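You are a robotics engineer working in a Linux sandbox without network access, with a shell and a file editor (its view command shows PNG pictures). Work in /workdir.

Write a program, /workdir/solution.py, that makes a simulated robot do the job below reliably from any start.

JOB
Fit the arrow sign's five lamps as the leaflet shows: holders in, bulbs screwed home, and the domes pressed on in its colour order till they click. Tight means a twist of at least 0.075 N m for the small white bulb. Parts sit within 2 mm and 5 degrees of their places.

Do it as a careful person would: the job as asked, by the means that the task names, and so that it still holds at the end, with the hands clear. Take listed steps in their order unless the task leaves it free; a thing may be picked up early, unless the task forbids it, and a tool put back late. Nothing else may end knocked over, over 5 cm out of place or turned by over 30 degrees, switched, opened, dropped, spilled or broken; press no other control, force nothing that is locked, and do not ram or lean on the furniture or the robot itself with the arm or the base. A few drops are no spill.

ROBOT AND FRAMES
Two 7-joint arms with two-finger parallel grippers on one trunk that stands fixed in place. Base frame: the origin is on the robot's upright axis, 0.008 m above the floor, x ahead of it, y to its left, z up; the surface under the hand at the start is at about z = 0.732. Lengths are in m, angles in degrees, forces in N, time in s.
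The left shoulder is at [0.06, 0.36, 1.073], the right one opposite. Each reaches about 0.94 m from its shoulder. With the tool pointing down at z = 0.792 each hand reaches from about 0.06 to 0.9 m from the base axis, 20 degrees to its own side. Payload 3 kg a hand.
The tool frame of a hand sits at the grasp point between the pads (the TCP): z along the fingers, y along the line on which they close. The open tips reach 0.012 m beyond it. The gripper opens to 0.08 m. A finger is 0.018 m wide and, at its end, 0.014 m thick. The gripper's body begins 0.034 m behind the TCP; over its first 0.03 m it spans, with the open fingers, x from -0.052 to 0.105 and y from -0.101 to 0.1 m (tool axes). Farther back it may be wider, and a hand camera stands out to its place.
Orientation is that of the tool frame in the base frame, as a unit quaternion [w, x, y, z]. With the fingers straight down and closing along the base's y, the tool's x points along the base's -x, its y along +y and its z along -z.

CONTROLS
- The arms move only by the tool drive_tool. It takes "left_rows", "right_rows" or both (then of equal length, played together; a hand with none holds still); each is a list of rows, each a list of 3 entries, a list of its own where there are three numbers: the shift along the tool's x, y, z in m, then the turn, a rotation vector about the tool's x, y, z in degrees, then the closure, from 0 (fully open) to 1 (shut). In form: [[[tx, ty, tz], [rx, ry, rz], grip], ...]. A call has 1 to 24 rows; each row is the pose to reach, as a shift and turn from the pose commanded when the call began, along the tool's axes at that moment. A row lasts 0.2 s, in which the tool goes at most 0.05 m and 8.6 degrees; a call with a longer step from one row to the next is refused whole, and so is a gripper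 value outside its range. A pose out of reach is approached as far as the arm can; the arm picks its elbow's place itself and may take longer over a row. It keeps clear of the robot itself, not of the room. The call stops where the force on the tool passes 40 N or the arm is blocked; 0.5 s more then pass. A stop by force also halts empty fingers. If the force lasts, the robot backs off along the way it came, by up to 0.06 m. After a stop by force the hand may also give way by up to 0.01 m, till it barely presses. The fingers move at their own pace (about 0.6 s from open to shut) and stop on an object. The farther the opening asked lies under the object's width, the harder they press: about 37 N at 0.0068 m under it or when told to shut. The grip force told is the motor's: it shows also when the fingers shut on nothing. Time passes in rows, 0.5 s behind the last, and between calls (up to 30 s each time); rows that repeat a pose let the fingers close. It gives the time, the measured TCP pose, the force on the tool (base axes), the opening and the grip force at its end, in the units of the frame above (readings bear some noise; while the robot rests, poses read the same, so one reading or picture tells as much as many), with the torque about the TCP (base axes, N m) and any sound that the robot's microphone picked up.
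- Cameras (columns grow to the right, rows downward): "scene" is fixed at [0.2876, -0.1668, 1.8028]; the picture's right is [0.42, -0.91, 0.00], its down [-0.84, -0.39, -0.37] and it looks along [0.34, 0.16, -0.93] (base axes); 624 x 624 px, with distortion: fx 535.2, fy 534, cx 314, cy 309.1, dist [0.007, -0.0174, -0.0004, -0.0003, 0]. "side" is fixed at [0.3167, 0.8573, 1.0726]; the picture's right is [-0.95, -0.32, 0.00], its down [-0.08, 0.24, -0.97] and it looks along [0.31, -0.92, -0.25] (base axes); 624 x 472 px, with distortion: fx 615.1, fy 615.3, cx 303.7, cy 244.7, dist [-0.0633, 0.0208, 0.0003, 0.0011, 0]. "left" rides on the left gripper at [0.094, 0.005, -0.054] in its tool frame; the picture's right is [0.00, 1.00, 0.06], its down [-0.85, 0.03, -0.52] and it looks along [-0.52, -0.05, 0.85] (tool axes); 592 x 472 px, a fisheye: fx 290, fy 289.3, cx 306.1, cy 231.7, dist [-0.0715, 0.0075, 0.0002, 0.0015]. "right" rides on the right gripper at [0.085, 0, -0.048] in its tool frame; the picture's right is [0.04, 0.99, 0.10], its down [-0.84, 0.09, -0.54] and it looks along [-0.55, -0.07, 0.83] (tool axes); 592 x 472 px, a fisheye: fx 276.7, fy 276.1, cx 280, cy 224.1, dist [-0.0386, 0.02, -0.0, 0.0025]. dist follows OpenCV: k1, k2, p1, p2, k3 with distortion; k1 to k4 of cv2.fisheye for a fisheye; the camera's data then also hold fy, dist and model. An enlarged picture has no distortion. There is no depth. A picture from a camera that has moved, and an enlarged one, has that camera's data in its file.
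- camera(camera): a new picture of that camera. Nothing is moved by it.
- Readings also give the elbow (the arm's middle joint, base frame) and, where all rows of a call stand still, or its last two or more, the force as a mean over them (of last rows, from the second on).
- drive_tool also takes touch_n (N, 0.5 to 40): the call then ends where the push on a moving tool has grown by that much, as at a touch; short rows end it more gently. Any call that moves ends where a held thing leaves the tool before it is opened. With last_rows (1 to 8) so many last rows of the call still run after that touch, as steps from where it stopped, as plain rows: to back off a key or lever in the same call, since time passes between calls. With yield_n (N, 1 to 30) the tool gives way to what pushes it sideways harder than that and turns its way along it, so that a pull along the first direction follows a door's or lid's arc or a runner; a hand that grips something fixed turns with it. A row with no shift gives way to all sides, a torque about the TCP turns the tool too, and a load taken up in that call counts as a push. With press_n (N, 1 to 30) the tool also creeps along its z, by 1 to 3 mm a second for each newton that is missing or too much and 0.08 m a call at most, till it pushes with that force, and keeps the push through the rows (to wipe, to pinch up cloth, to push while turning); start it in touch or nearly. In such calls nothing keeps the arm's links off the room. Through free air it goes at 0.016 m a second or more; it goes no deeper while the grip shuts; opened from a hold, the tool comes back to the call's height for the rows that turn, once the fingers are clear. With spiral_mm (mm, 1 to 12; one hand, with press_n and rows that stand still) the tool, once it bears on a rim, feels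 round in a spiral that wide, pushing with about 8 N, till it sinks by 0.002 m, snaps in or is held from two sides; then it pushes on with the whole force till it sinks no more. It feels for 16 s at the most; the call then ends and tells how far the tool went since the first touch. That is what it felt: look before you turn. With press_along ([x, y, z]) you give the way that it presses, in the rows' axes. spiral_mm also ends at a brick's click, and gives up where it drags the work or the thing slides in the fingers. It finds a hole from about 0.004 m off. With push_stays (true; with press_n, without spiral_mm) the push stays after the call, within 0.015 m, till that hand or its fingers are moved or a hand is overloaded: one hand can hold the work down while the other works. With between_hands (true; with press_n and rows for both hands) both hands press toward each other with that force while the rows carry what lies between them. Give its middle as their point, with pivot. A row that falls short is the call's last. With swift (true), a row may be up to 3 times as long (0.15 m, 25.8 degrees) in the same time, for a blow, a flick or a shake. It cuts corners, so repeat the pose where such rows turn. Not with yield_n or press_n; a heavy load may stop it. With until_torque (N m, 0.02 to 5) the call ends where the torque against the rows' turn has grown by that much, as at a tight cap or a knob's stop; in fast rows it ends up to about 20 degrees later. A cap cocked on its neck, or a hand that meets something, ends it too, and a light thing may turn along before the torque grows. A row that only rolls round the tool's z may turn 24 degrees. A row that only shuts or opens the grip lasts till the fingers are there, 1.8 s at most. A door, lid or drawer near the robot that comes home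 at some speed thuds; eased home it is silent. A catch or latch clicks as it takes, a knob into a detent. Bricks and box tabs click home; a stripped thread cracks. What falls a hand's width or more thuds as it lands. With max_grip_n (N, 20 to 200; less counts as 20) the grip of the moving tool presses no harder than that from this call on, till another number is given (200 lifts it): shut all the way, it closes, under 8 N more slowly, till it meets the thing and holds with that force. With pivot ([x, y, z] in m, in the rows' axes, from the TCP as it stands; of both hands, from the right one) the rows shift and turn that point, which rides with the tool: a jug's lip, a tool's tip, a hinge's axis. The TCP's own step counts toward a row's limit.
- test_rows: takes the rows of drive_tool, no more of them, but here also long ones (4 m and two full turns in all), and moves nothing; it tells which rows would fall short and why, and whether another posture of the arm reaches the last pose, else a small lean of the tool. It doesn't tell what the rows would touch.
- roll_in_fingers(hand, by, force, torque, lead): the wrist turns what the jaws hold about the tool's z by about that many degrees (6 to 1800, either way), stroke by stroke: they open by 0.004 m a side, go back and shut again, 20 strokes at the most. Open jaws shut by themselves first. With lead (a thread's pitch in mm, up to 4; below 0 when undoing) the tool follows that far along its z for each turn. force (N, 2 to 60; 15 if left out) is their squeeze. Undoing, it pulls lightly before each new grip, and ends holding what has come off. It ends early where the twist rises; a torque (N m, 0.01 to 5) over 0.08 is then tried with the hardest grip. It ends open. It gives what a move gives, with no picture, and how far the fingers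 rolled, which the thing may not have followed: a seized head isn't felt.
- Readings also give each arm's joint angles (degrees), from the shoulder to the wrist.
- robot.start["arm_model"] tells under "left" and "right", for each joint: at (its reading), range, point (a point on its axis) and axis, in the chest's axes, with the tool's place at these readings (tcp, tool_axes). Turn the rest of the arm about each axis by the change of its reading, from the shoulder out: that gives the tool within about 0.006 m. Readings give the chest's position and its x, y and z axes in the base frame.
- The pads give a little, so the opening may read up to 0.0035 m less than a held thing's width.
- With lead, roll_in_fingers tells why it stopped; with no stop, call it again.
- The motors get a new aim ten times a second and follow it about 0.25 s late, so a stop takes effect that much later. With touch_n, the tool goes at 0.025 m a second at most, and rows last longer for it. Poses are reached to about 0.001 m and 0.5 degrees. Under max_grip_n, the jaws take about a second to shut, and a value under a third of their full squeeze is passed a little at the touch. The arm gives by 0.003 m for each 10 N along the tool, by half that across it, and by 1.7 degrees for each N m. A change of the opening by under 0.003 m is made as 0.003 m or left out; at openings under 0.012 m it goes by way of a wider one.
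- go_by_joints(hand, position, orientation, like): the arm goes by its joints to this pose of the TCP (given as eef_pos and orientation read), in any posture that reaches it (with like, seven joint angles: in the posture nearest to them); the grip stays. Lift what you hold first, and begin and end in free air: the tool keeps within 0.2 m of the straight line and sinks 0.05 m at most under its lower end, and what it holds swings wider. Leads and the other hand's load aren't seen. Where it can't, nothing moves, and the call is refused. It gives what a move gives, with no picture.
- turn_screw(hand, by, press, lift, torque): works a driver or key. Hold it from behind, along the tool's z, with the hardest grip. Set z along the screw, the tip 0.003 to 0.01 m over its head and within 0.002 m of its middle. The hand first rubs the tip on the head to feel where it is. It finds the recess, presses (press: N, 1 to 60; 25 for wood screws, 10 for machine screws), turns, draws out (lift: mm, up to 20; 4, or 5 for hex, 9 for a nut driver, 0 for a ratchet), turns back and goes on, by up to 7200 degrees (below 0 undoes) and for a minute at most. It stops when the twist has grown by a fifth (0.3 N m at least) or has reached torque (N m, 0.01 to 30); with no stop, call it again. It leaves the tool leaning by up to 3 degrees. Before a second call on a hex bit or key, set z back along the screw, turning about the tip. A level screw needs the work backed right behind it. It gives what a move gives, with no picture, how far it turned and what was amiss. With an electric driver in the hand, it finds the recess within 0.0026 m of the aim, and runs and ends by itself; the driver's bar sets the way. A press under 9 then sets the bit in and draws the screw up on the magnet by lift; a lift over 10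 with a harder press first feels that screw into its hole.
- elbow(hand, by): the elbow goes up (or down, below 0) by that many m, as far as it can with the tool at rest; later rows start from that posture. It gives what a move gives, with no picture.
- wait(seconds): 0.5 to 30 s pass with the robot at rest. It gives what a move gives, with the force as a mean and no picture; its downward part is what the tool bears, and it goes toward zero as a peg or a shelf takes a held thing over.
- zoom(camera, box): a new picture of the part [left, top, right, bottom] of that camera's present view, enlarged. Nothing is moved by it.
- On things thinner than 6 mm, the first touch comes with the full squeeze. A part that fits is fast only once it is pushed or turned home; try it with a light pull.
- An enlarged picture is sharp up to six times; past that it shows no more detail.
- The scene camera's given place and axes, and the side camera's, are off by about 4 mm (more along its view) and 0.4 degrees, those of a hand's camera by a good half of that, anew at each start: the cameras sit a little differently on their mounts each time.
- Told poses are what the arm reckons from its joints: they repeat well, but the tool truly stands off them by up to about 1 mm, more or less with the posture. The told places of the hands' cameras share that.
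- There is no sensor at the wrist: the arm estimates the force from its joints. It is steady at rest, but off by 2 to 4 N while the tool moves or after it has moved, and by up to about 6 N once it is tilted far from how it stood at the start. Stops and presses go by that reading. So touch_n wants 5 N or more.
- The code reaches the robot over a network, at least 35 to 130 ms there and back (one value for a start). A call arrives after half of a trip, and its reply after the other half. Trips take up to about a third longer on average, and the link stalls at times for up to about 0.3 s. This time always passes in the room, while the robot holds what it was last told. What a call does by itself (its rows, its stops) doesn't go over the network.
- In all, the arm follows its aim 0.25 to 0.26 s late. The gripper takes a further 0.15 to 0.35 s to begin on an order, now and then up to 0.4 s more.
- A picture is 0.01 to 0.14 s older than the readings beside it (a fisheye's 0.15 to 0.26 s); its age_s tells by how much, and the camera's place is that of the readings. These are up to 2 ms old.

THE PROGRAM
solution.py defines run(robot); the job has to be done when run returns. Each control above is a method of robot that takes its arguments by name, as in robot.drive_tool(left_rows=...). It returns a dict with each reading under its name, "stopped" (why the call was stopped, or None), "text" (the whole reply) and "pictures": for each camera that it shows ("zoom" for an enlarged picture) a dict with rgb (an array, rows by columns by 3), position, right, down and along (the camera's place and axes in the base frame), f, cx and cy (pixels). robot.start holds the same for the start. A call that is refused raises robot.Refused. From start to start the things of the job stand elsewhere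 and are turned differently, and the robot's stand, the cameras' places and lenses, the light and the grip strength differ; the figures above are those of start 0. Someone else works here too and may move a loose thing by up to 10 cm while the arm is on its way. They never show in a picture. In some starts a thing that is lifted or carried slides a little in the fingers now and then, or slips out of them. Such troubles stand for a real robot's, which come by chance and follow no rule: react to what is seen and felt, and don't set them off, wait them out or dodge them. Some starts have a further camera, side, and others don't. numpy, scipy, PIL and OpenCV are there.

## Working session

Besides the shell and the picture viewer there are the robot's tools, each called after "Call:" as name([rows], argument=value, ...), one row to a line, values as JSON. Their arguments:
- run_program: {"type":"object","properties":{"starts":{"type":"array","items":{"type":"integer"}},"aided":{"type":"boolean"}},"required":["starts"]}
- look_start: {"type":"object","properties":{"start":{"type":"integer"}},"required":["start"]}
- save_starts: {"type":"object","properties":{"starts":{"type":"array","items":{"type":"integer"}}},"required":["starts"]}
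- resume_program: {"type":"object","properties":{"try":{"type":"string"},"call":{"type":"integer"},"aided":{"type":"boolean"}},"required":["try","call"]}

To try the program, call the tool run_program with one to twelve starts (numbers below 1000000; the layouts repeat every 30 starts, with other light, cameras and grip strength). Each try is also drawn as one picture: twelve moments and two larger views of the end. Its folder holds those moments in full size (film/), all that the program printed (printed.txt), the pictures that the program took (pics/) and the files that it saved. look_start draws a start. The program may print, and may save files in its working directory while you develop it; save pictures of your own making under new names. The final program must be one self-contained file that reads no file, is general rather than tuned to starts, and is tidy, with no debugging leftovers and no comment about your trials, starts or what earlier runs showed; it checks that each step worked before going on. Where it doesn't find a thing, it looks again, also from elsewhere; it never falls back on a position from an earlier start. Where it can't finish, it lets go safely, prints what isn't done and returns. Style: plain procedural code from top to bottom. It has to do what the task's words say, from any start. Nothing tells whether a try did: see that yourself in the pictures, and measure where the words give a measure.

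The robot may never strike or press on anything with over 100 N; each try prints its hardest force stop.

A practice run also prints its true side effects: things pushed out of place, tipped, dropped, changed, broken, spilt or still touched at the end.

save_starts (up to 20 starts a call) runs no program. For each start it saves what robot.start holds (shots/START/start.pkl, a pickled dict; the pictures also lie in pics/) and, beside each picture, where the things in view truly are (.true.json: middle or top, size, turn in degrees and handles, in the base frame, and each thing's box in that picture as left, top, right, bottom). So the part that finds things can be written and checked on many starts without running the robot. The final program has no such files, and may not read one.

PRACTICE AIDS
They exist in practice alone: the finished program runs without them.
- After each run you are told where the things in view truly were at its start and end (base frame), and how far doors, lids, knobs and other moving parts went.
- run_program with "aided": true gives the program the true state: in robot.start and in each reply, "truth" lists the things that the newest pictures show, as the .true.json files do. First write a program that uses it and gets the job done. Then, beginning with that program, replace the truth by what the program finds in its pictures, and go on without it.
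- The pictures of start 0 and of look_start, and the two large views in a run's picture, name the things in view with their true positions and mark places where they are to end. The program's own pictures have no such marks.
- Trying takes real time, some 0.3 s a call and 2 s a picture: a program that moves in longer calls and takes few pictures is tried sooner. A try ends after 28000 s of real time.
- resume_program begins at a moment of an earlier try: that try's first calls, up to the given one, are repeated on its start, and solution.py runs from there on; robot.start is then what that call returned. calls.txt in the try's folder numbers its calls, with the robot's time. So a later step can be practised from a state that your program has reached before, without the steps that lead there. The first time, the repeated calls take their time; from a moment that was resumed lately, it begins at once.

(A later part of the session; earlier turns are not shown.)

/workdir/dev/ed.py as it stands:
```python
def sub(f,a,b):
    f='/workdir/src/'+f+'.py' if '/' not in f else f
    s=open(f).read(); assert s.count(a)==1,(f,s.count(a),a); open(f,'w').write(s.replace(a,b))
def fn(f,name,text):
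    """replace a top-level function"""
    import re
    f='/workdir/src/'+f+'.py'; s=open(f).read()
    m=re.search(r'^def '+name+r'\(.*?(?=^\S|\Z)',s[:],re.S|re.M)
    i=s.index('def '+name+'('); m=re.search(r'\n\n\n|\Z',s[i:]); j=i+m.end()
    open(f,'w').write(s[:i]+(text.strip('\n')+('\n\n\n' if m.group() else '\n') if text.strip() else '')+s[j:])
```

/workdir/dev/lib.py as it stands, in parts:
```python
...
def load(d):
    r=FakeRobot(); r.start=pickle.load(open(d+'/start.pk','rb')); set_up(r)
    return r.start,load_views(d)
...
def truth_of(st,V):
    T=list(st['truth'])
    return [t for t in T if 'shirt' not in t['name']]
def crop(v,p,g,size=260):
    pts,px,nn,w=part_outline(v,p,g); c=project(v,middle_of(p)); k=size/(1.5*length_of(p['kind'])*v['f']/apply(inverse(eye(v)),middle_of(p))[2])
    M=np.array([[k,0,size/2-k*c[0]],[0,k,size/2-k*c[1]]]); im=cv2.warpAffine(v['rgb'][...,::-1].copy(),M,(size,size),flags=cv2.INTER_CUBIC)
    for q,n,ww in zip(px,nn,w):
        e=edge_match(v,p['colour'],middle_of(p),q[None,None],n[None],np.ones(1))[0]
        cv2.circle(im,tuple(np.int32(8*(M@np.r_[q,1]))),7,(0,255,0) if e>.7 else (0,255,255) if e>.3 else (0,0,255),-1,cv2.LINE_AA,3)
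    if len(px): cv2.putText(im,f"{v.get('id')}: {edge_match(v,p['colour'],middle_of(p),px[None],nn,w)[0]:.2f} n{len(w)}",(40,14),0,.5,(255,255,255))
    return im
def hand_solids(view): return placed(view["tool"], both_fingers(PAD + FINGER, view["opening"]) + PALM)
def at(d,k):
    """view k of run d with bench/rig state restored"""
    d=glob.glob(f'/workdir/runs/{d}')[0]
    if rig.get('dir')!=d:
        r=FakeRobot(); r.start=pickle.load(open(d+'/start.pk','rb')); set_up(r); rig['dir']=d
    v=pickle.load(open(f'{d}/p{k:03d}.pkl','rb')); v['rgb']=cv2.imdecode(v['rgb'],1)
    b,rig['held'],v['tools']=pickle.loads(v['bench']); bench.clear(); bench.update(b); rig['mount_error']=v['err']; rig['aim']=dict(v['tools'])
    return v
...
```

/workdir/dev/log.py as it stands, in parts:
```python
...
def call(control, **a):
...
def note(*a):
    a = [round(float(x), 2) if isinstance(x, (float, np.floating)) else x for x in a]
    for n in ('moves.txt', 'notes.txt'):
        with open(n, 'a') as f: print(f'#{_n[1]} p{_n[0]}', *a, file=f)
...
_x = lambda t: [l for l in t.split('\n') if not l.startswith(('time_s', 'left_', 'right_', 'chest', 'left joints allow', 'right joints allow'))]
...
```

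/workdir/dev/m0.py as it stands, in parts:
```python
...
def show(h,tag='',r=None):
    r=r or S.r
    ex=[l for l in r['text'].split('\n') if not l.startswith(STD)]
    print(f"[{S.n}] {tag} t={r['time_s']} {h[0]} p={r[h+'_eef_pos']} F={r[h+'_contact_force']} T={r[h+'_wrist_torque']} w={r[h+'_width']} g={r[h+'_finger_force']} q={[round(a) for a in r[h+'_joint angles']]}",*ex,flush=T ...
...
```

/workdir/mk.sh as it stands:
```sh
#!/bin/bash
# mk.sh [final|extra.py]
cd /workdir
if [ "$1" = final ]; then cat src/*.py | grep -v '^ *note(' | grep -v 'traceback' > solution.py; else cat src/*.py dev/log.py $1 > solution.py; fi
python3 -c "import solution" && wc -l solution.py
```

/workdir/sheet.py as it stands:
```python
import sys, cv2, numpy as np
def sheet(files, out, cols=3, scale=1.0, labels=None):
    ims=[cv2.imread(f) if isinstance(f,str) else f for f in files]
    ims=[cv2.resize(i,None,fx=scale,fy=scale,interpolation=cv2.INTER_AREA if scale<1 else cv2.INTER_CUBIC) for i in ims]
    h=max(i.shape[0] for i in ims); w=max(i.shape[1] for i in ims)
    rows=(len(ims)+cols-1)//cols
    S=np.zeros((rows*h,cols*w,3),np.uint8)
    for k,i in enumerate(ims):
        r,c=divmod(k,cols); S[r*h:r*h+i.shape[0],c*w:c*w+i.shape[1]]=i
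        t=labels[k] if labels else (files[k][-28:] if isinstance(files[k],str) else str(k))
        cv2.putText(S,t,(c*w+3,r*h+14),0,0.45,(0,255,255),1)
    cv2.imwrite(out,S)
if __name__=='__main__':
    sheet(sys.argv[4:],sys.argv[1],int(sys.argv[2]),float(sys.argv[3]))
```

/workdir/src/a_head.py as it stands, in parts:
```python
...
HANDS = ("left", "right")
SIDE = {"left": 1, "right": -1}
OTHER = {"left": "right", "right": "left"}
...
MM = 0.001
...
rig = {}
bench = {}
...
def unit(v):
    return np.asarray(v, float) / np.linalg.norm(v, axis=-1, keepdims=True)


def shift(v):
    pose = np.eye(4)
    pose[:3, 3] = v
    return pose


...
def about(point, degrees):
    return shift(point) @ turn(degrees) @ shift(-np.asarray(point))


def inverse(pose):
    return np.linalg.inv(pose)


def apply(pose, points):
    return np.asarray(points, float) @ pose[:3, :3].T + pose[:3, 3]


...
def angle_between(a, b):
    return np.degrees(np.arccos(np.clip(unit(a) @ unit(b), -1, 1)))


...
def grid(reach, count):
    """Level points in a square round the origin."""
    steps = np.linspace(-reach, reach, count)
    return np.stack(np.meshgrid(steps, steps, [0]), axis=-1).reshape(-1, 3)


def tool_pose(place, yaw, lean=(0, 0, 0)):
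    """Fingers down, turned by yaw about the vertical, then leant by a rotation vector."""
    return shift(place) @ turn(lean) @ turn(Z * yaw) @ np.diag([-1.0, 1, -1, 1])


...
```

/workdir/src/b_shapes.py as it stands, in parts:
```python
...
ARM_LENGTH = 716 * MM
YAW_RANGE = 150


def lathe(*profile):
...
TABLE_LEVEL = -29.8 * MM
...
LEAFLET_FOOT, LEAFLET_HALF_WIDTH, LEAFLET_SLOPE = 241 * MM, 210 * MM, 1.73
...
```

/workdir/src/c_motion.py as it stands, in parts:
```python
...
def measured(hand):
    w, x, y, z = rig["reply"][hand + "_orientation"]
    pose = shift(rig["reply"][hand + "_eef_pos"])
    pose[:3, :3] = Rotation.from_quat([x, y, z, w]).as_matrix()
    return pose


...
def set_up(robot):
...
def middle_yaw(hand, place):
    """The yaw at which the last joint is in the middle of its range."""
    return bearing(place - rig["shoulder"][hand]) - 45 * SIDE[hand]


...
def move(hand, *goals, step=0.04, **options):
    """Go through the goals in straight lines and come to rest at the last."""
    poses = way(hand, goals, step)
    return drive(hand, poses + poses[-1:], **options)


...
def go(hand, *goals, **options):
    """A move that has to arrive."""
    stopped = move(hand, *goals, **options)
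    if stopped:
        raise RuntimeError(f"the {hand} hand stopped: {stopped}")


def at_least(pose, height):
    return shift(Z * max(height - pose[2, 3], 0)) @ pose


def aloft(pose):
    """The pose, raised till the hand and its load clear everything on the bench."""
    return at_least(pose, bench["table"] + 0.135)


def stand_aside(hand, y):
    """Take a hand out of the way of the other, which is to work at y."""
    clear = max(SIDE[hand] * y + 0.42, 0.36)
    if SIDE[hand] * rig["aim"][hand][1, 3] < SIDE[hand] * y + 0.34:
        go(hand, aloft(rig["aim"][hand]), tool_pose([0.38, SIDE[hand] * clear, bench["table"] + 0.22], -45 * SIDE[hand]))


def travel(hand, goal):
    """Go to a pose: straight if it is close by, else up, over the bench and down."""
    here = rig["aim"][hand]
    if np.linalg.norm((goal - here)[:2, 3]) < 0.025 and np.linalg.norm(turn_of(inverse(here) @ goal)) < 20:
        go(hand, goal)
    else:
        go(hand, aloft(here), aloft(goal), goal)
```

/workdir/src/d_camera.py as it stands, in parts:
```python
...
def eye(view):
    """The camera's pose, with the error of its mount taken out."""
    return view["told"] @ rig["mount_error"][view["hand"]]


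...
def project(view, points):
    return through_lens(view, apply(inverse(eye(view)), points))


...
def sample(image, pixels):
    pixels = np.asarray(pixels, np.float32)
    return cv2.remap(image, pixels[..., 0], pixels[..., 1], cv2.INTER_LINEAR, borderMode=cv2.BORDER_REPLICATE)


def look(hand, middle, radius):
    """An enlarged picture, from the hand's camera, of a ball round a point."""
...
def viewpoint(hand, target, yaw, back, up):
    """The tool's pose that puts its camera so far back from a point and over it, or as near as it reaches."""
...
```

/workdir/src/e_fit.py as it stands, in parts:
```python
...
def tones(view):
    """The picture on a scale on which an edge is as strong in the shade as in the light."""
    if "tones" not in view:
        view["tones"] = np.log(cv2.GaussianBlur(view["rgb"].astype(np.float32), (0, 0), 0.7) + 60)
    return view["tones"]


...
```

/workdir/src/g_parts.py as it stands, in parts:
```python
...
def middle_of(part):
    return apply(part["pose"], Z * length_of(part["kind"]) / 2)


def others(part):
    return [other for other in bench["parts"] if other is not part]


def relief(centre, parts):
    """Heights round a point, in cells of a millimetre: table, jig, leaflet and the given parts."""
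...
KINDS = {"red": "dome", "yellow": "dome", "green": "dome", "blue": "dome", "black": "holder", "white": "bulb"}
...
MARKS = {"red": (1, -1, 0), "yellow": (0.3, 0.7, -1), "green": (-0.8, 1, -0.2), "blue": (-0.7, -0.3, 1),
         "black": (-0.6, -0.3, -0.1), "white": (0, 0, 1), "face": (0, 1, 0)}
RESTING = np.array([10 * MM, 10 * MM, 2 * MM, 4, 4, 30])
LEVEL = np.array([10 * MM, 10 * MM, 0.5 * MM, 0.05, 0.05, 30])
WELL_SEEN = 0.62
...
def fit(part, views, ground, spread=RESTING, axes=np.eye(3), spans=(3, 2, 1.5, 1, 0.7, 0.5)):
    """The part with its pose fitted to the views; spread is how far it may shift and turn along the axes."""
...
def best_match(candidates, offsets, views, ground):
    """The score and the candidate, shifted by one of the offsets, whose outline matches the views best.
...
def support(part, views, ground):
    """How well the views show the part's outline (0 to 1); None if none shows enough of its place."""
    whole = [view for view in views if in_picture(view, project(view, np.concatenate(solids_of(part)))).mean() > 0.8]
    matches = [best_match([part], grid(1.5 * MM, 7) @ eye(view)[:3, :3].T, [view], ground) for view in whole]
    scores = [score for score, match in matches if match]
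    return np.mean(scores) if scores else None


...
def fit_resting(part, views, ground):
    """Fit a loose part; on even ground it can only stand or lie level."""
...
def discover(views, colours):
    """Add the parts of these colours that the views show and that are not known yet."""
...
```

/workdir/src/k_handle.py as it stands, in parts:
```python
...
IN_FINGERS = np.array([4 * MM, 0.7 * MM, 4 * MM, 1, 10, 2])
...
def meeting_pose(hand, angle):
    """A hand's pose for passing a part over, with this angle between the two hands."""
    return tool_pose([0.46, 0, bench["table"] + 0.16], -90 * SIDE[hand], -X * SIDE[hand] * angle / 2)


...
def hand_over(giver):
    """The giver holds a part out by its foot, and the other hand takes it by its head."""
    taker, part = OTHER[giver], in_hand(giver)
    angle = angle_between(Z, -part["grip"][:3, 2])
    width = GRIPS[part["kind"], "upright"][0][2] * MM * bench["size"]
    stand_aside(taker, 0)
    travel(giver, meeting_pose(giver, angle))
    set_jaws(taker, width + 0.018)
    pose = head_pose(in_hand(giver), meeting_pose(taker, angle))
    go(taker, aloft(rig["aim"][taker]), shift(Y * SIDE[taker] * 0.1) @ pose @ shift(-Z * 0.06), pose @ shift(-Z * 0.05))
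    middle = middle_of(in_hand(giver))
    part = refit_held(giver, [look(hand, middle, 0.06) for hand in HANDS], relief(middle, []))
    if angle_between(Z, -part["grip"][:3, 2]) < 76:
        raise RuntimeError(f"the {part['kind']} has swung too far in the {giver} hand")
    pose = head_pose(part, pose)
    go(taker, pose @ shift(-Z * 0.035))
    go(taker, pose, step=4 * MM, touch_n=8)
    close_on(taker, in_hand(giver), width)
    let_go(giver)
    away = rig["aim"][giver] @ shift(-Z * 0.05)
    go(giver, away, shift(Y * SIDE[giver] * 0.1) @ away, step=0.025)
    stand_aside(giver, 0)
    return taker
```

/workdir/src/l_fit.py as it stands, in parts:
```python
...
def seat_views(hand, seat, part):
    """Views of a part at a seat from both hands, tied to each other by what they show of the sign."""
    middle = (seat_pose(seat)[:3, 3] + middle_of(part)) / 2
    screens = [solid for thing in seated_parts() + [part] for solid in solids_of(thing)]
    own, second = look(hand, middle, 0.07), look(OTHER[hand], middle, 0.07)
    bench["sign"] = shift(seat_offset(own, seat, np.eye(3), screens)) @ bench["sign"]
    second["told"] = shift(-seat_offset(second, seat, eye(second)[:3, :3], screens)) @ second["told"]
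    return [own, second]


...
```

```bash
cd /workdir && cat > tmp/e.py <<'E'
def run(robot):
    set_up(robot); bench['table']=.735
    rng=np.random.default_rng(1)
    def fk(h,q):
        m=robot.start['arm_model'][h]; T=np.eye(4)
        for k in range(7): T=T@about(m['point'][k],np.array(m['axis'][k])*(q[k]-m['at'][k]))
        return apply(T,m['tcp'])+[0,0,1.073]
    Q=lambda h:np.array(rig['reply'][h+'_joint angles'])
    def joints(h,p,like):
        x,y,z,w=Rotation.from_matrix(p[:3,:3]).as_quat(); q0=Q(h); t=rig['reply']['time_s']
        try:
            r=call('go_by_joints',hand=h,position=p[:3,3].tolist(),orientation=[w,x,y,z],like=like); rig['aim'][h]=p
            P=np.array([fk(h,q) for q in np.linspace(q0,Q(h),20)]); d=unit(P[-1]-P[0]+1e-6); dev=np.linalg.norm(np.cross(P-P[0],d),axis=1).max()
            note('   joints',np.int32(q0),'->',np.int32(Q(h)),'dev',int(dev/MM),'sink',int((min(P[0,2],P[-1,2])-P[:,2].min())/MM),'t',round(r['time_s']-t),'err',(measured(h)-p)[:3,3]/MM,_x(r['text']))
        except robot.Refused as e: note('   refused',np.int32(q0),e)
    for h in HANDS:
        stand_aside(OTHER[h],-SIDE[h]*.15)
        for k in range(36):
            kind=rng.choice(['watch','meet','pick','aside'])
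            if kind=='watch': p=viewpoint(h,np.array([.6,SIDE[h]*rng.uniform(-.2,.25),.765]),-52*SIDE[h],.38,.17)
            if kind=='meet': p=meeting_pose(h,90)
            if kind=='aside': p=tool_pose([.54,SIDE[h]*rng.uniform(.36,.6),.96],-45*SIDE[h])
            if kind=='pick':
                pl=np.array([rng.uniform(.35,.75),SIDE[h]*rng.uniform(0,.45),.88]); p=tool_pose(pl,middle_yaw(h,pl)+rng.uniform(-120,120))
            s=move(h,p); note(h,kind,np.int32(Q(h)),s or '')
            if abs(Q(h)[2])>45:
                move(h,at_least(rig['aim'][h],.935))
                joints(h,tool_pose([.56,SIDE[h]*.3,.96],-45*SIDE[h]),[0,0,0,135,0,45,-45])
E
./mk.sh tmp/e.py
```

```text
1538 solution.py
```

Call:
run_program(starts=[0], aided=true)

```text
start 0: the program ran to its end; ended at 214 s after 83 calls; force stops 0; side effects: none; picture: runs/014_start0/film.png
truly, at the start (base frame, m): black lamp holder middle [0.614, 0.281, 0.757], turned 161.0 degrees; black lamp holder middle [0.513, 0.173, 0.757], turned 106.0 degrees; black lamp holder middle [0.654, 0.263, 0.757], turned 21.0 degrees; black lamp holder middle [0.785, 0.23, 0.757], turned 162.0 degrees; black lamp holder middle [0.754, 0.051, 0.757], turned -13.0 degrees; small white bulb middle [0.721, 0.29, 0.752], turned 54.0 degrees; yellow lamp dome middle [0.729, -0.19, 0.769], turned 23.0 degrees; small white bulb middle [0.65, 0.379, 0.743], turned 101.0 degrees; red lamp dome middle [0.765, -0.015, 0.769], turned 168.0 degrees; small white bulb middle [0.802, 0.023, 0.752], turned -83.0 degrees; blue lamp dome middle [0.5, -0.349, 0.769], turned -36.0 degrees; small white bulb middle [0.713, -0.104, 0.752], turned -96.0 degrees; yellow lamp dome middle [0.632, -0.436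, 0.769], turned -12.0 degrees; small white bulb middle [0.768, -0.105, 0.752], turned -2.0 degrees; green lamp dome middle [0.715, -0.435, 0.769], turned -36.0 degrees; arrow sign body middle [0.58, -0.07, 0.756], turned -93.0 degrees
truly, at the end (base frame, m): black lamp holder middle [0.614, 0.281, 0.757], turned 161.0 degrees; black lamp holder middle [0.513, 0.173, 0.757], turned 106.0 degrees; black lamp holder middle [0.654, 0.263, 0.757], turned 21.0 degrees; black lamp holder middle [0.785, 0.23, 0.757], turned 162.0 degrees; black lamp holder middle [0.754, 0.051, 0.757], turned -13.0 degrees; small white bulb middle [0.721, 0.29, 0.752], turned 54.0 degrees; yellow lamp dome middle [0.729, -0.19, 0.769], turned 23.0 degrees; small white bulb middle [0.65, 0.379, 0.743], turned 101.0 degrees; red lamp dome middle [0.765, -0.015, 0.769], turned 168.0 degrees; small white bulb middle [0.802, 0.023, 0.752], turned -83.0 degrees; blue lamp dome middle [0.5, -0.349, 0.769], turned -36.0 degrees; small white bulb middle [0.713, -0.104, 0.752], turned -96.0 degrees; yellow lamp dome middle [0.632, -0.436, 0.769], turned -12.0 degrees; small white bulb middle [0.768, -0.105, 0.752], turned -2.0 degrees; green lamp dome middle [0.715, -0.435, 0.769], turned -36.0 degrees; arrow sign body middle [0.58, -0.07, 0.756], turned -93.0 degrees
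```

```bash
cd /workdir && cut -d' ' -f3- runs/014_start0/notes.txt | tr -s ' ' | head -75; grep -c refused runs/014_start0/notes.txt; grep -c 'out of' runs/014_start0/notes.txt;  grep -c 'joints' runs/014_start0/notes.txt
```

```text
left meet [ 16 12 21 136 86 30 -131] 
left pick [ 41 47 -23 79 20 56 52] 
left watch [ 39 -14 -10 163 62 9 -83] 
left meet [ 50 12 -13 135 90 36 -131] 
left meet [ 50 12 -13 135 90 36 -131] 
left aside [ 21 0 -33 137 0 43 -56] 
left pick [ 22 -20 -23 173 -18 26 -23] 
left pick [ 37 0 -36 152 0 27 -92] 
left watch [ 66 -2 -20 153 59 2 -65] 
left meet [ 65 13 -28 136 92 39 -131] 
left meet [ 65 13 -28 136 92 39 -131] 
left meet [ 65 13 -28 136 92 39 -131] 
left aside [ 37 -2 -44 138 -2 43 -51] 
left watch [ 42 -30 -55 170 0 14 -62] 
 joints [ 41 -30 -54 170 0 15 -62] -> [ 12 1 -5 134 0 43 -38] dev 47 sink 0 t 2 err [-0.4 -0.5 0.1] []
left watch [ 31 -16 -6 165 62 12 -87] 
left meet [ 40 12 -3 136 89 34 -132] 
left watch [ 4 -17 -23 162 39 30 -105] 
left aside [ -3 2 -16 133 0 44 -65] 
left meet [ 24 12 13 135 87 31 -131] 
left pick [ 53 10 -17 138 5 31 64] 
left meet [ 24 12 13 136 87 32 -131] 
left pick [ 2 -11 11 165 5 25 17] 
left meet [ 25 12 12 135 87 32 -131] 
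left pick [ 41 48 -19 76 17 58 -47] 
left aside [ 36 -3 -38 139 -2 42 -44] 
left meet [ 57 13 -21 135 91 38 -131] 
left meet [ 57 13 -21 135 91 38 -131] 
left pick [ 46 38 -42 105 33 49 -123] 
left meet [ 55 12 -18 136 91 37 -131] 
left aside [ 24 0 -38 136 0 43 -59] 
left pick [ 46 34 -22 101 17 47 21] 
left pick [ 8 18 -7 124 4 36 -122] 
left pick [ 51 9 -9 139 2 31 38] 
left aside [ 15 6 -39 130 5 45 -72] 
left aside [ 21 0 -34 136 0 43 -58] 
left aside [ 23 -1 -31 138 -1 42 -51] 
right aside [ 7 1 -25 134 0 43 -63] 
right watch [ 25 -23 -28 168 37 19 -88] 
right meet [ 65 13 -28 135 92 39 -131] 
right aside [ 36 -2 -44 138 -2 42 -51] 
right meet [ 66 13 -29 135 92 39 -131] 
right watch [ 31 -22 -26 169 40 15 -85] 
right aside [ 4 7 -30 128 5 45 -74] 
right aside [ 14 -2 -19 139 -1 42 -48] 
right watch [ 22 -23 -41 165 26 24 -93] 
right meet [ 75 15 -39 136 93 42 -131] 
right aside [ 44 2 -60 135 2 43 -63] 
 joints [ 44 2 -61 135 2 43 -63] -> [ 12 1 -5 134 0 44 -38] dev 10 sink 1 t 2 err [ 0.3 -0.7 0.1] []
right meet [ 17 12 20 136 86 30 -131] 
right aside [-11 1 -7 134 0 43 -64] 
right watch [ -3 -17 -14 163 44 31 -107] 
right aside [-12 4 -11 130 1 45 -69] 
right aside [ -9 1 -8 134 0 44 -63] 
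right meet [ 18 12 19 135 86 30 -131] 
right watch [ -5 -19 1 165 54 28 -104] 
right aside [-23 3 0 131 0 44 -67] 
right watch [ 18 -1 30 151 60 2 -63] 
right aside [-14 -2 9 139 0 43 -50] 
right aside [-17 0 6 137 0 43 -55] 
right aside [-21 2 2 133 0 44 -64] 
right meet [ 4 14 33 136 84 27 -131] 
right pick [ 42 20 -4 122 2 37 10] 
right watch [ 39 -16 -12 165 58 9 -81] 
right pick [ 32 20 -13 122 7 37 -104] 
right watch [ 25 -22 -20 169 45 17 -88] 
right watch [ 14 -21 -29 165 35 26 -97] 
right meet [ 51 12 -15 136 90 36 -131] 
right meet [ 51 12 -15 136 90 36 -131] 
right pick [ 53 38 -39 103 30 49 -74] 
right aside [ 39 17 -67 127 21 48 -87] 
 joints [ 39 17 -67 127 21 48 -87] -> [ 10 1 -3 134 0 43 -38] dev 34 sink 31 t 3 err [ 0.6 -0.6 -0.4] []
right watch [ 39 -8 0 158 65 6 -76] 
right watch [ 41 -1 6 152 56 2 -60] 
right meet [ 34 12 2 135 88 34 -132] 
0
0
3
```

```bash
cd /workdir && python3 - <<'E'
exec(open('dev/ed.py').read())
fn('c_motion','stand_aside','''
def aside(hand, y):
    """A pose at which a hand is out of the way of the other, which works at y."""
    return tool_pose([0.54, SIDE[hand] * max(SIDE[hand] * y + 0.42, 0.36), bench["table"] + 0.22], -45 * SIDE[hand])


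def rise(hand):
    """Lift a hand clear of the bench. An arm that has wound itself up goes back to its easy posture."""
    go(hand, aloft(rig["aim"][hand]))
    if abs(rig["reply"][hand + "_joint angles"][2]) > (75 if rig["held"][hand] else 42):
        move(hand, at_least(rig["aim"][hand], bench["table"] + 0.19))
        rest = aside(hand, rig["aim"][OTHER[hand]][1, 3])
        try:
            call("go_by_joints", hand=hand, position=rest[:3, 3].tolist(), like=EASY_POSTURE,
                 orientation=np.roll(Rotation.from_matrix(rest[:3, :3]).as_quat(), 1).tolist())
        except rig["robot"].Refused as refusal:
            print(f"The {hand} arm keeps its posture: {refusal}")
        rig["aim"][hand] = measured(hand)


def stand_aside(hand, y):
    if SIDE[hand] * rig["aim"][hand][1, 3] < SIDE[hand] * y + 0.34:
        rise(hand)
        go(hand, aside(hand, y))
''')
sub('c_motion','''        go(hand, aloft(here), aloft(goal), goal)''','''        rise(hand)
        go(hand, aloft(goal), goal)''')
sub('c_motion','''    go(hand, aloft(rig["aim"][hand]))
    if abs''','''    if rig["aim"][hand][2, 3] < aloft(rig["aim"][hand])[2, 3] - 3 * MM:
        go(hand, aloft(rig["aim"][hand]))
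    if abs''')
sub('b_shapes','YAW_RANGE = 150\n','YAW_RANGE = 150\nEASY_POSTURE = [0, 0, 0, 135, 0, 45, -45]\n')
sub('k_handle','''    stand_aside(taker, 0)
    travel(giver''','''    rise(taker)
    stand_aside(taker, 0)
    travel(giver''')
sub('k_handle','go(taker, aloft(rig["aim"][taker]), shift(Y','go(taker, shift(Y')
E
grep -v 'seat score\|seat_offset\|refit_held \[' runs/012_start19/notes.txt | cut -c1-200 | sed -n '126,146p';  grep -v 'seat score\|seat_offset\|refit_held \[' runs/012_start0/notes.txt | cut -c1-200 | tail -22 | head -10; grep -B4 -A6 'not where' runs/012_start3/notes.txt | cut -c1-200
```

```text
#371 p98 pick_up right white head 0.0 at [420.6   3.8 772.8] w 21.3 32.3 yaw 90.02 [ 0.2 -0.2  0. ]
#379 p100 close_on err [-0.   0.8 -0.8] tilt 0/0
#381 p100 pick_up: right white head 0.06 at [421.    3.8 770.8] w 21.3 32.3 yaw 88.68 [-0. -0.  0.] got 20.1
#385 p102 refit_held: [-0.2  0.2 30.9] [  1.2  -0.  -57.3] err [ 0.2  0.6 -0.5] tilt 1/0 0.82 0.59
#387 p102 entered 11.4
#388 p102 started 11.3
#390 p102 twist [605.9 -69.5 811. ]
#391 p102 twist: [606.  -70.  807.1] fingers rolled: 599.0 strokes: 6 stopped: the twist at the wrist rose to the torque asked for
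#395 p104 seated bulb [-0.2 -0.1  0.9] 0.74 0.78 err [ 0.2  0.8 -1.6] tilt 0/0 [606.2 -69.2 769.5]
#395 p104 fit_part ======= yellow 0 real 960 sim 927.8
#395 p104 pick_up right yellow carry 4.0 at [ 757.5 -246.4  782.5] w 44.62 55.62 yaw 48.27 [-0.  0.  0.]
#402 p106 close_on err [-0.3  0.5 -0.4] tilt 0/0
#404 p106 pick_up: right yellow carry 4.07 at [ 757.7 -246.5  782.4] w 44.62 55.62 yaw 53.47 [-0.  0.  0.] got 44.9
#404 p106 set_down right
#409 p106 pick_up left yellow head 0.0 at [420.8   4.2 773.5] w 44.62 55.62 yaw -96.4 [ 0.1 -0.2  0. ]
#417 p108 close_on err [-0.3 -0.3 -0.9] tilt 0/0
#419 p108 pick_up: left yellow head 0.09 at [420.7   3.7 773.9] w 44.62 55.62 yaw -90.45 [ 0. -0.  0.] got 45.5
#423 p110 !! refit_held RuntimeError('the dome is not seen in the left hand')
#423 p110 recover
#425 p110 set_down left
#430 p110 pick_up left yellow head 0.0 at [421.6   4.6 774.3] w 44.62 55.62 yaw -86.72 [ 0.1 -0.1  0. ]
#205 p58 recover
#207 p58 set_down right
#211 p58 pick_up left white head 0.0 at [403.5  -1.3 764.2] w 21.61 32.61 yaw -90.35 [-0.2 -0.1  0. ]
#214 p59 forget white [403.5  -1.4 753.5] err [ 0.5  0.6 -0.5] tilt 0/0
#214 p59 !! pick_up RuntimeError('the white bulb is not where it was')
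#214 p59 recover
#219 p60 pick_up left white head 0.0 at [403.4  -2.1 764.1] w 21.61 32.61 yaw -95.35 [ 0.  0. -0.]
#222 p61 forget white [403.4  -2.1 753.4] err [ 0.4 -0.1 -0.6] tilt 0/0
#222 p61 !! pick_up RuntimeError('the white bulb is not where it was')
#222 p61 recover
#279 p76 seated bulb [-0.4  0.1  0.8] 0.17 0.78 err [ 1.4  1.7 -1.2] tilt 0/0 [620.4 -59.3 767.1]
#279 p76 fit_part ======= white 2 real 630 sim 607.4
#279 p76 pick_up left white carry 4.26 at [817.1 127.2 760.2] w 21.12 32.12 yaw -41.01 [-6.6 -7.5  0. ]
#284 p78 forget white [823.4 122.2 756.3] err [ 22.4 -54.8  -0.7] tilt 90/90
#284 p78 !! pick_up RuntimeError('the white bulb is not where it was')
#284 p78 recover
#287 p78 !! take RuntimeError('the left hand stopped: out of reach')
#287 p78 recover
#289 p78 pick_up left white carry 4.6 at [814.  168.5 759.3] w 13.08 24.08 yaw -34.8 [ 0.  0. -0.]
#296 p80 close_on err [-0.3  0.2 -0.7] tilt 90/90
#298 p80 pick_up: left white carry 4.6 at [813.4 168.2 759.3] w 13.08 24.08 yaw -35.24 [ 0.  0. -0.] got 11.2
```

```bash
cd /workdir && cat > dev/show.py <<'E'
# show.py run:k[:mode] ...   crop of the held part / part nearest the view's middle, as stored and after the fit
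exec(open('/workdir/dev/lib.py').read())
ims=[]
for a in sys.argv[1:]:
    d,k=a.split(':')[:2]; v=at(d,int(k))
    held=[(h,p) for h,p in rig['held'].items() if p]
    if held:
        h,p=held[0]; p['pose']=v['tools'][h]@p['grip']; g=relief(middle_of(p),[]); f=fit(p,[v],g)
    else:
        c=np.array(v['rgb'].shape[1::-1])/2
        p=min(bench['parts'],key=lambda p:np.linalg.norm(project(v,middle_of(p))-c)); g=relief(middle_of(p),others(p)); f=fit_resting(p,[v],g)
    print(a,v['tag'],p['colour'],support(p,[v],g),support(f,[v],g),(middle_of(f)-middle_of(p))/MM)
    ims+=[cv2.resize(v['rgb'][...,::-1],(380,380)),crop(v,f,g,380)]
sheet(ims,'/workdir/tmp/a.png',4,1)
E
python3 dev/show.py 012_start0:58 012_start0:60 012_start19:108 012_start19:109
```

```text
012_start0:58 pick_up<take<fit_part white 0.5590040820285829 0.5231130335508771 [-0.03 -1.99 -0.1 ]
012_start0:60 pick_up<take<fit_part white 0.4835040885682085 0.4789379322114062 [-0.21 -1.2   0.  ]
012_start19:108 seat_views<line_up<fit_part yellow None None [ 0.41 -0.15  0.12]
012_start19:109 seat_views<line_up<fit_part yellow None None [-0.41  1.3   0.52]
```

View /workdir/tmp/a.png

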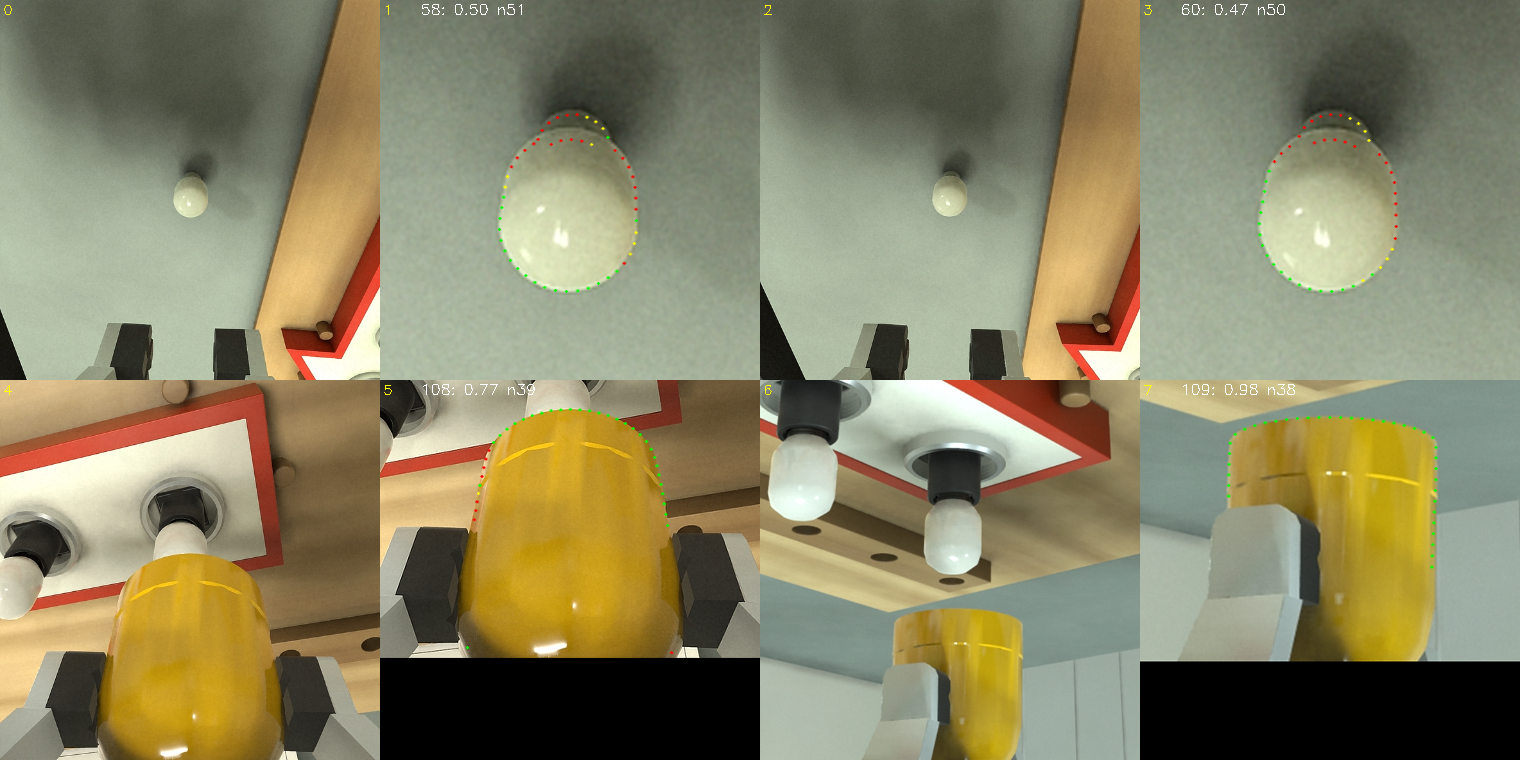

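```bash
cd /workdir && cat dev/t2.py && ls runs/010_start*/ -d && ls tmp | head -50
```

```text
exec(open('dev/lib.py').read())
import time
for s in sys.argv[1:]:
    d=f'runs/010_start{s}'; st,V=load(d); b,rig['mount_error']=pickle.load(open(d+'/cal.pk','rb')); bench.update(b)
    bench.update(leaflet=LEAFLET_FOOT,jig=bench['sign'],parts=[],table=bench['sign'][2,3]+TABLE_LEVEL*bench['size'])
    for v in V: v['hands']=hand_solids(v)
    S=[v for v in V if 'model' not in v and v['id'] not in (0,1,13,14,9,22)]
    LOG=[]; EX=[]; t0=time.time(); discover(S,KINDS); print('start',s,len(bench['parts']),len(LOG),round(time.time()-t0,1))
    T=[t for t in truth_of(st,V) if 'sign' not in t['name']]
    for p in bench['parts']:
        t=min(T,key=lambda t:np.linalg.norm(middle_of(p)-t['centre'])); e=(middle_of(p)-t['centre'])/MM; tl=angle_between(p['pose'][:3,2],Z)
        ok=np.linalg.norm(e)<15 and p['kind'] in t['name'] and p['colour'] in t['name'] and not t.get('seen'); t['seen']=t.get('seen') or ok
        if not ok or np.linalg.norm(e)>5 or abs(tl-t['tilt'])>10 or max(p['score'])<.73: print('  ','ok ' if ok else 'BAD',p['colour'],e,round(tl),t['tilt'],np.round(p['score'],2))
    L=[(p,c) for l in LOG for p,c in zip(*l)]
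    for t in T:
        if not t.get('seen'): print('   MISSED',t['name'],t['centre'],t['tilt'],[round(c,2) for p,c in L if p['colour'] in t['name'] and np.linalg.norm(middle_of(p)-t['centre'])<.03])
    print('   false',sorted([(round(float(c),2),p['colour']) for p,c in L if not any(np.linalg.norm(middle_of(p)-t['centre'])<.03 for t in T)])[-2:], 'ex',{k:round(float(min(max([e for kk,p,e in EX if kk==k and np.linalg.norm(p-t['centre'])<.022] or [0]) for t in T if k in t['name'])),2) for k in KINDS})
    R=[]
    for p in bench['parts']:
        g=relief(middle_of(p),others(p))
        for v in [v for v in S if in_picture(v,project(v,middle_of(p)),40)]:
            pts,px,nn,w=part_outline(v,p,g)
            if len(pts)<20: continue
            pl,gp,c=find_edges(v,pts,px,nn,1.2*MM); loc=apply(inverse(p['pose']),pts)/bench['size']/MM; n=pl@p['pose'][:3,:3]
            R+=[(p['kind'],l[2],np.hypot(*l[:2]),m[:2]@unit(l[:2]),m[2],x/MM) for l,m,x,cc in zip(loc,n,gp,c) if cc>.7]
    pickle.dump(R,open(f'tmp/R{s}.pk','wb'))
runs/010_start1/
runs/010_start11/
runs/010_start13/
runs/010_start14/
runs/010_start19/
runs/010_start2/
runs/010_start25/
runs/010_start28/
runs/010_start30/
runs/010_start5/
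R1.pk
R11.pk
R13.pk
R14.pk
R19.pk
R2.pk
R25.pk
R28.pk
R30.pk
R5.pk
a.png
b.png
d1.png
d11.png
d13.png
d14.png
d19.png
d2.png
d25.png
d28.png
d30.png
d5.png
e.py
o2.txt
plans_a.png
plans_b.png
x.py
y.py
```

```bash
cd /workdir && python3 - <<'E'
exec(open('dev/ed.py').read())
fn('g_parts','edge_match','''
def edge_map(view, colour, blur):
    """The picture's edges as vectors at twice their angle, 1 long where clear; and the way that the colour fades."""
    if (colour, blur) not in view:
        slopes = []
        for mix in WHITE_MARKS if colour == "white" else [MARKS[colour]]:
            image = cv2.GaussianBlur(tones(view) @ np.float32(mix), (0, 0), blur + 0.01)
            slope = -(cv2.Sobel(image, cv2.CV_32F, 1, 0) + 1j * cv2.Sobel(image, cv2.CV_32F, 0, 1)) / 8
            faint = (0.005 if colour == "white" else 0.015) / (1 + blur)
            slopes.append(slope / np.sqrt(6 * np.median(abs(slope[::3, ::3])) ** 2 + faint ** 2))
        edges = sum(slope ** 2 for slope in slopes) / (1 + sum(abs(slope) ** 2 for slope in slopes))
        view[colour, blur] = np.float32(np.dstack([edges.real, edges.imag, slopes[0].real, slopes[0].imag]))
    return view[colour, blur]


def edge_match(view, colour, place, pixels, normals, weights):
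    """For each set of pixels, how well the view has edges there that lie across the normals."""
    blur = max(round(0.7 * MM * view["f"] / np.linalg.norm(place - eye(view)[:3, 3]) - 0.9) / 2, 0)
    edges, (nx, ny) = sample(edge_map(view, colour, blur), pixels), normals.T
    matches = edges[..., 0] * (nx * nx - ny * ny) + edges[..., 1] * (2 * nx * ny)
    fading = colour == "white" or edges[..., 2] * nx + edges[..., 3] * ny > 0
    return np.clip(matches, -0.3, fading) @ weights / weights.sum()
''')
sub('g_parts','RESTING = ','WHITE_MARKS = [(0.3, 0.3, 0.4), (1, 0, -1), (1, -1, 0)]\nRESTING = ')
sub('l_fit','own, second = look(hand, middle, 0.07), look(OTHER[hand], middle, 0.07)','radius = max(0.07, np.linalg.norm(middle_of(part) - middle) + 0.04)\n    own, second = look(hand, middle, radius), look(OTHER[hand], middle, radius)')
sub('g_parts','.mean() > 0.8]','.mean() > 0.6]')
E
cat > dev/t2.py <<'E'
exec(open('dev/lib.py').read())
import time
def best_fit(candidates, views, ground, enough=None):
    fitted = [fit_resting(part, views, ground) for part in candidates]
    scores = [support(part, views, ground) or 0 for part in fitted]
    LOG.append((fitted,scores))
    return dict(fitted[np.argmax(scores)],score=scores) if fitted and max(scores) > WELL_SEEN else None
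for s in sys.argv[1:]:
    d=f'runs/010_start{s}'; st,V=load(d); b,rig['mount_error']=pickle.load(open(d+'/cal.pk','rb')); bench.update(b)
    bench.update(leaflet=LEAFLET_FOOT,jig=bench['sign'],parts=[],table=bench['sign'][2,3]+TABLE_LEVEL*bench['size'])
    for v in V: v['hands']=hand_solids(v)
    S=[v for v in V if 'model' not in v and v['id'] not in (0,1,13,14,9,22)]
    LOG=[]; t0=time.time(); discover(S,KINDS)
    T=[t for t in truth_of(st,V) if 'sign' not in t['name']]
    L=[(p,c) for l in LOG for p,c in zip(*l)]
    print('start',s,len(bench['parts']),len(LOG),round(time.time()-t0,1),'false',sorted([(round(float(c),2),p['colour']) for p,c in L if not any(np.linalg.norm(middle_of(p)-t['centre'])<.03 for t in T)])[-2:])
    for p in bench['parts']:
        t=min(T,key=lambda t:np.linalg.norm(middle_of(p)-t['centre'])); e=(middle_of(p)-t['centre'])/MM; tl=angle_between(p['pose'][:3,2],Z)
        ok=np.linalg.norm(e)<15 and p['kind'] in t['name'] and p['colour'] in t['name'] and not t.get('seen'); t['seen']=t.get('seen') or ok
        if not ok or np.linalg.norm(e)>5 or abs(tl-t['tilt'])>10 or max(p['score'])<.73: print('  ','ok ' if ok else 'BAD',p['colour'],e,round(tl),t['tilt'],np.round(p['score'],2))
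    for t in T:
        if not t.get('seen'): print('   MISSED',t['name'],t['centre'],t['tilt'],[round(c,2) for p,c in L if p['colour'] in t['name'] and np.linalg.norm(middle_of(p)-t['centre'])<.03])
E
python3 dev/show.py 012_start0:58 012_start0:60 012_start19:54 012_start19:55 012_start19:56 012_start19:57; (OMP_NUM_THREADS=1 python3 dev/t2.py 1 11 13 14 19 > tmp/o1.txt & OMP_NUM_THREADS=1 python3 dev/t2.py 2 25 28 30 5 > tmp/o2.txt; wait; cat tmp/o1.txt tmp/o2.txt)
```

```text
012_start0:58 pick_up<take<fit_part white 0.8001175553803871 0.8273354578321699 [-0.03 -1.99 -0.1 ]
012_start0:60 pick_up<take<fit_part white 0.8245842485548303 0.8219613864418157 [-0.21 -1.2   0.  ]
012_start19:54 seat_views<line_up<fit_part white 0.8567791154866055 0.8765221527440616 [ 0.47 -0.17 -1.  ]
012_start19:55 seat_views<line_up<fit_part white 0.712498247924364 0.7038527917539235 [-0.73 -1.39 -0.3 ]
012_start19:56 seat_views<line_up<fit_part white 0.8586398574685569 0.8310640472861073 [0.13 0.26 0.25]
012_start19:57 seat_views<line_up<fit_part white 0.6746528964603725 0.7052482662024068 [0.2  1.79 0.04]
start 1 15 222 24.5 false [(0.45, 'white'), (0.53, 'white')]
start 11 15 240 31.0 false [(0.5, 'white'), (0.55, 'white')]
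   ok  white [-1.87 -0.02  0.51] 90 77 [0.85 0.72 0.85 0.48]
start 13 15 238 27.7 false [(0.42, 'white'), (0.43, 'white')]
start 14 15 246 26.8 false [(0.48, 'white'), (0.54, 'white')]
   ok  black [-1.37 -0.16 -0.94] 90 91 [0.72]
start 19 15 229 21.7 false [(0.46, 'white'), (0.47, 'white')]
   ok  black [ 0.8   1.23 -0.62] 0 0 [0.66 0.39 0.5 ]
start 2 15 233 24.4 false [(0.52, 'white'), (0.54, 'white')]
start 25 15 255 30.1 false [(0.44, 'white'), (0.48, 'white')]
start 28 15 207 20.9 false [(0.46, 'white'), (0.47, 'white')]
start 30 15 249 26.7 false [(0.43, 'black'), (0.43, 'white')]
start 5 15 224 26.5 false [(0.52, 'white'), (0.52, 'white')]
```

View /workdir/tmp/a.png

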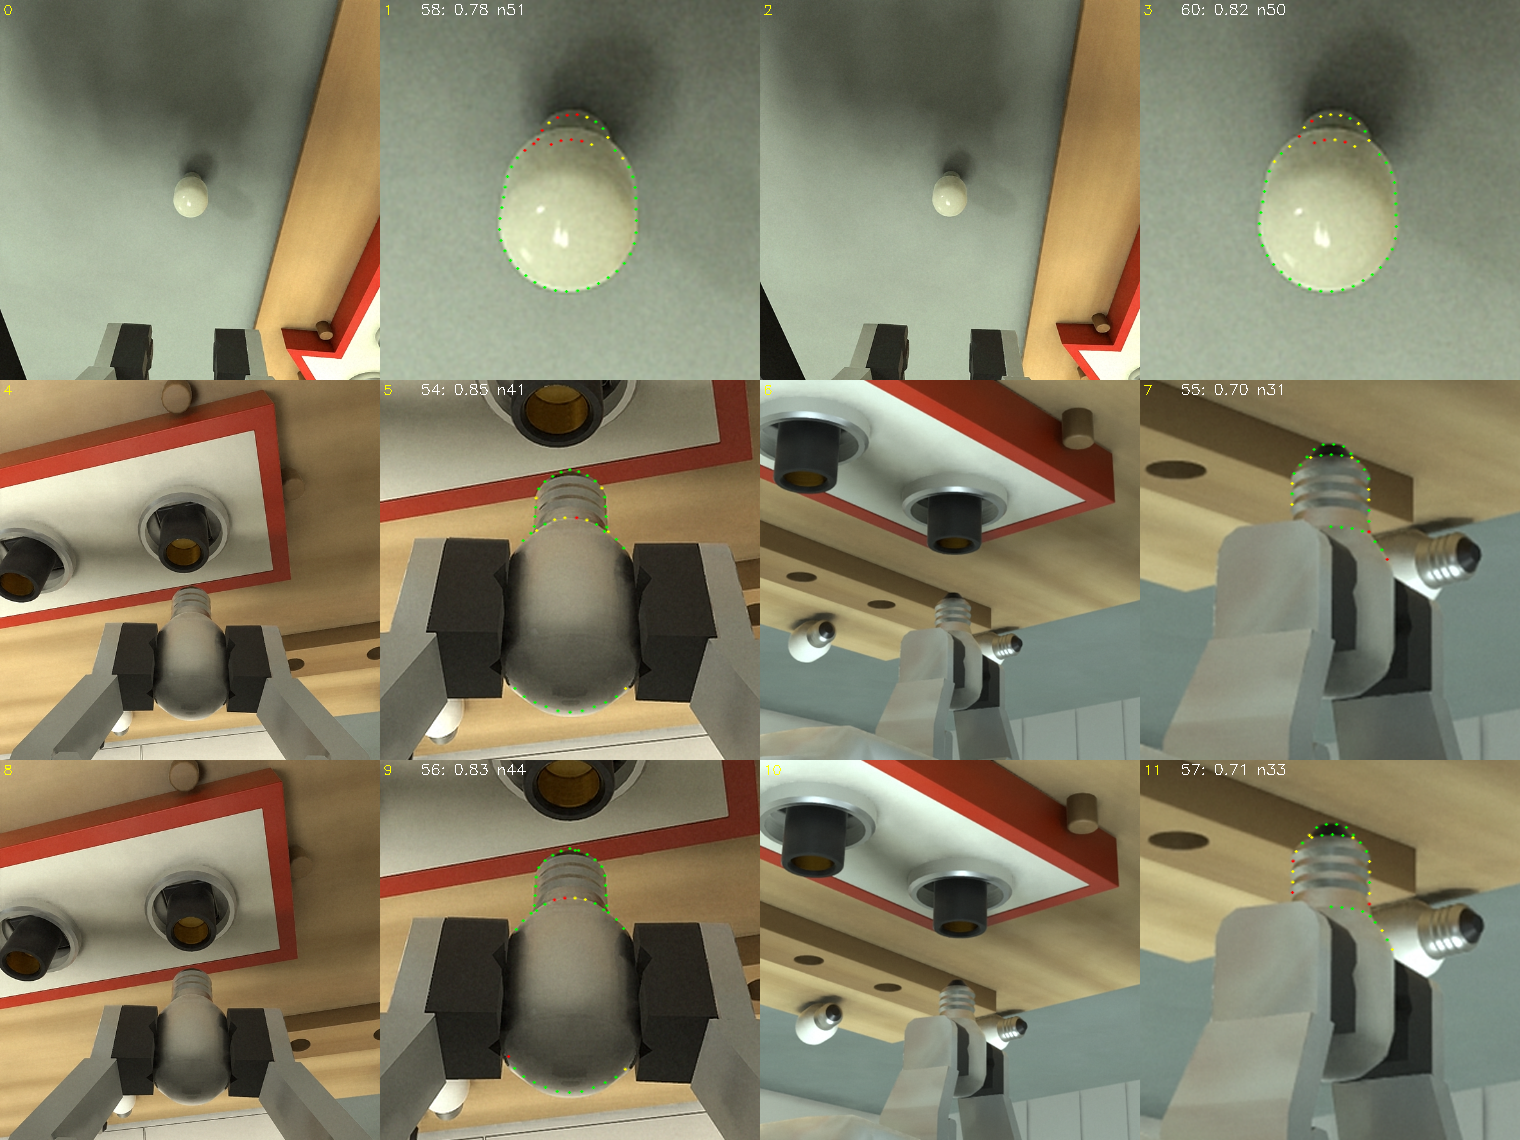

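```bash
cd /workdir && cat > tmp/y.py <<'E'
exec(open('dev/lib.py').read())
V=[at('012_start19',k) for k in (84,85)]
h='right'; tool=V[0]['tools'][h]; part=rig['held'][h]; part['pose']=tool@part['grip']; ground=relief(middle_of(part),[])
ims=[]
for ang in (-21,-18,-15,-12,-9,-6,-3,0,3,6,9,12,15,18,21):
    p=dict(part, pose=about(apply(tool, 3 * MM * Z), tool[:3, 1] * ang) @ part["pose"])
    offsets = grid(9 * MM, 25) @ tool[:3, [0, 2, 1]].T
    s,p=best_match([p], np.concatenate([offsets + side * tool[:3, 1] for side in (-0.8 * MM, 0, 0.8 * MM)]), V, ground)
    f=fit(p, V, ground, IN_FINGERS, tool[:3, :3], (2, 1.5, 1, 0.7, 0.5)); g=inverse(tool)@f['pose']
    print(ang,round(s,2),g[:3,3]/MM,57.3*g[:3,2],round(support(f,V,ground),2))
    if ang==0: ims+=[crop(v,f,ground,600) for v in V]
sheet(ims,'tmp/a.png',2,1)
E
python3 tmp/y.py
```

```text
-21 0.46 [ 9.76 -0.72  5.12] [-54.07  -0.47 -18.97] 0.44
-18 0.48 [ 8.73 -0.58  5.66] [-54.45  -0.38 -17.84] 0.47
-15 0.62 [ 3.64 -0.04  8.8 ] [-55.6    0.04 -13.85] 0.88
-12 0.72 [ 3.77 -0.02  8.71] [-55.62   0.   -13.79] 0.87
-9 0.71 [ 3.97 -0.02  8.56] [-55.64   0.01 -13.69] 0.87
-6 0.73 [ 5.32 -0.07  3.94] [-57.03   0.15  -5.56] 0.74
-3 0.71 [ 5.41 -0.08  3.84] [-57.04   0.16  -5.45] 0.74
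0 0.71 [ 5.57 -0.1   0.73] [-57.3    0.3    0.43] 0.69
3 0.72 [ 5.42  0.02 -2.6 ] [-56.95   0.09   6.36] 0.7
6 0.66 [ 5.43  0.03 -2.64] [-56.94   0.06   6.43] 0.7
9 0.73 [ 5.2  -0.01 -4.08] [-56.58   0.13   9.02] 0.73
12 0.77 [ 4.97  0.15 -5.33] [-56.19  -0.1   11.22] 0.75
15 0.68 [ 4.46 -0.03 -7.01] [-55.5    0.06  14.23] 0.71
18 0.6 [-3.1   0.11 -6.04] [-54.91   0.05  16.38] 0.51
21 0.61 [-5.28  0.05 10.53] [-53.51   0.24  20.48] 0.59
```

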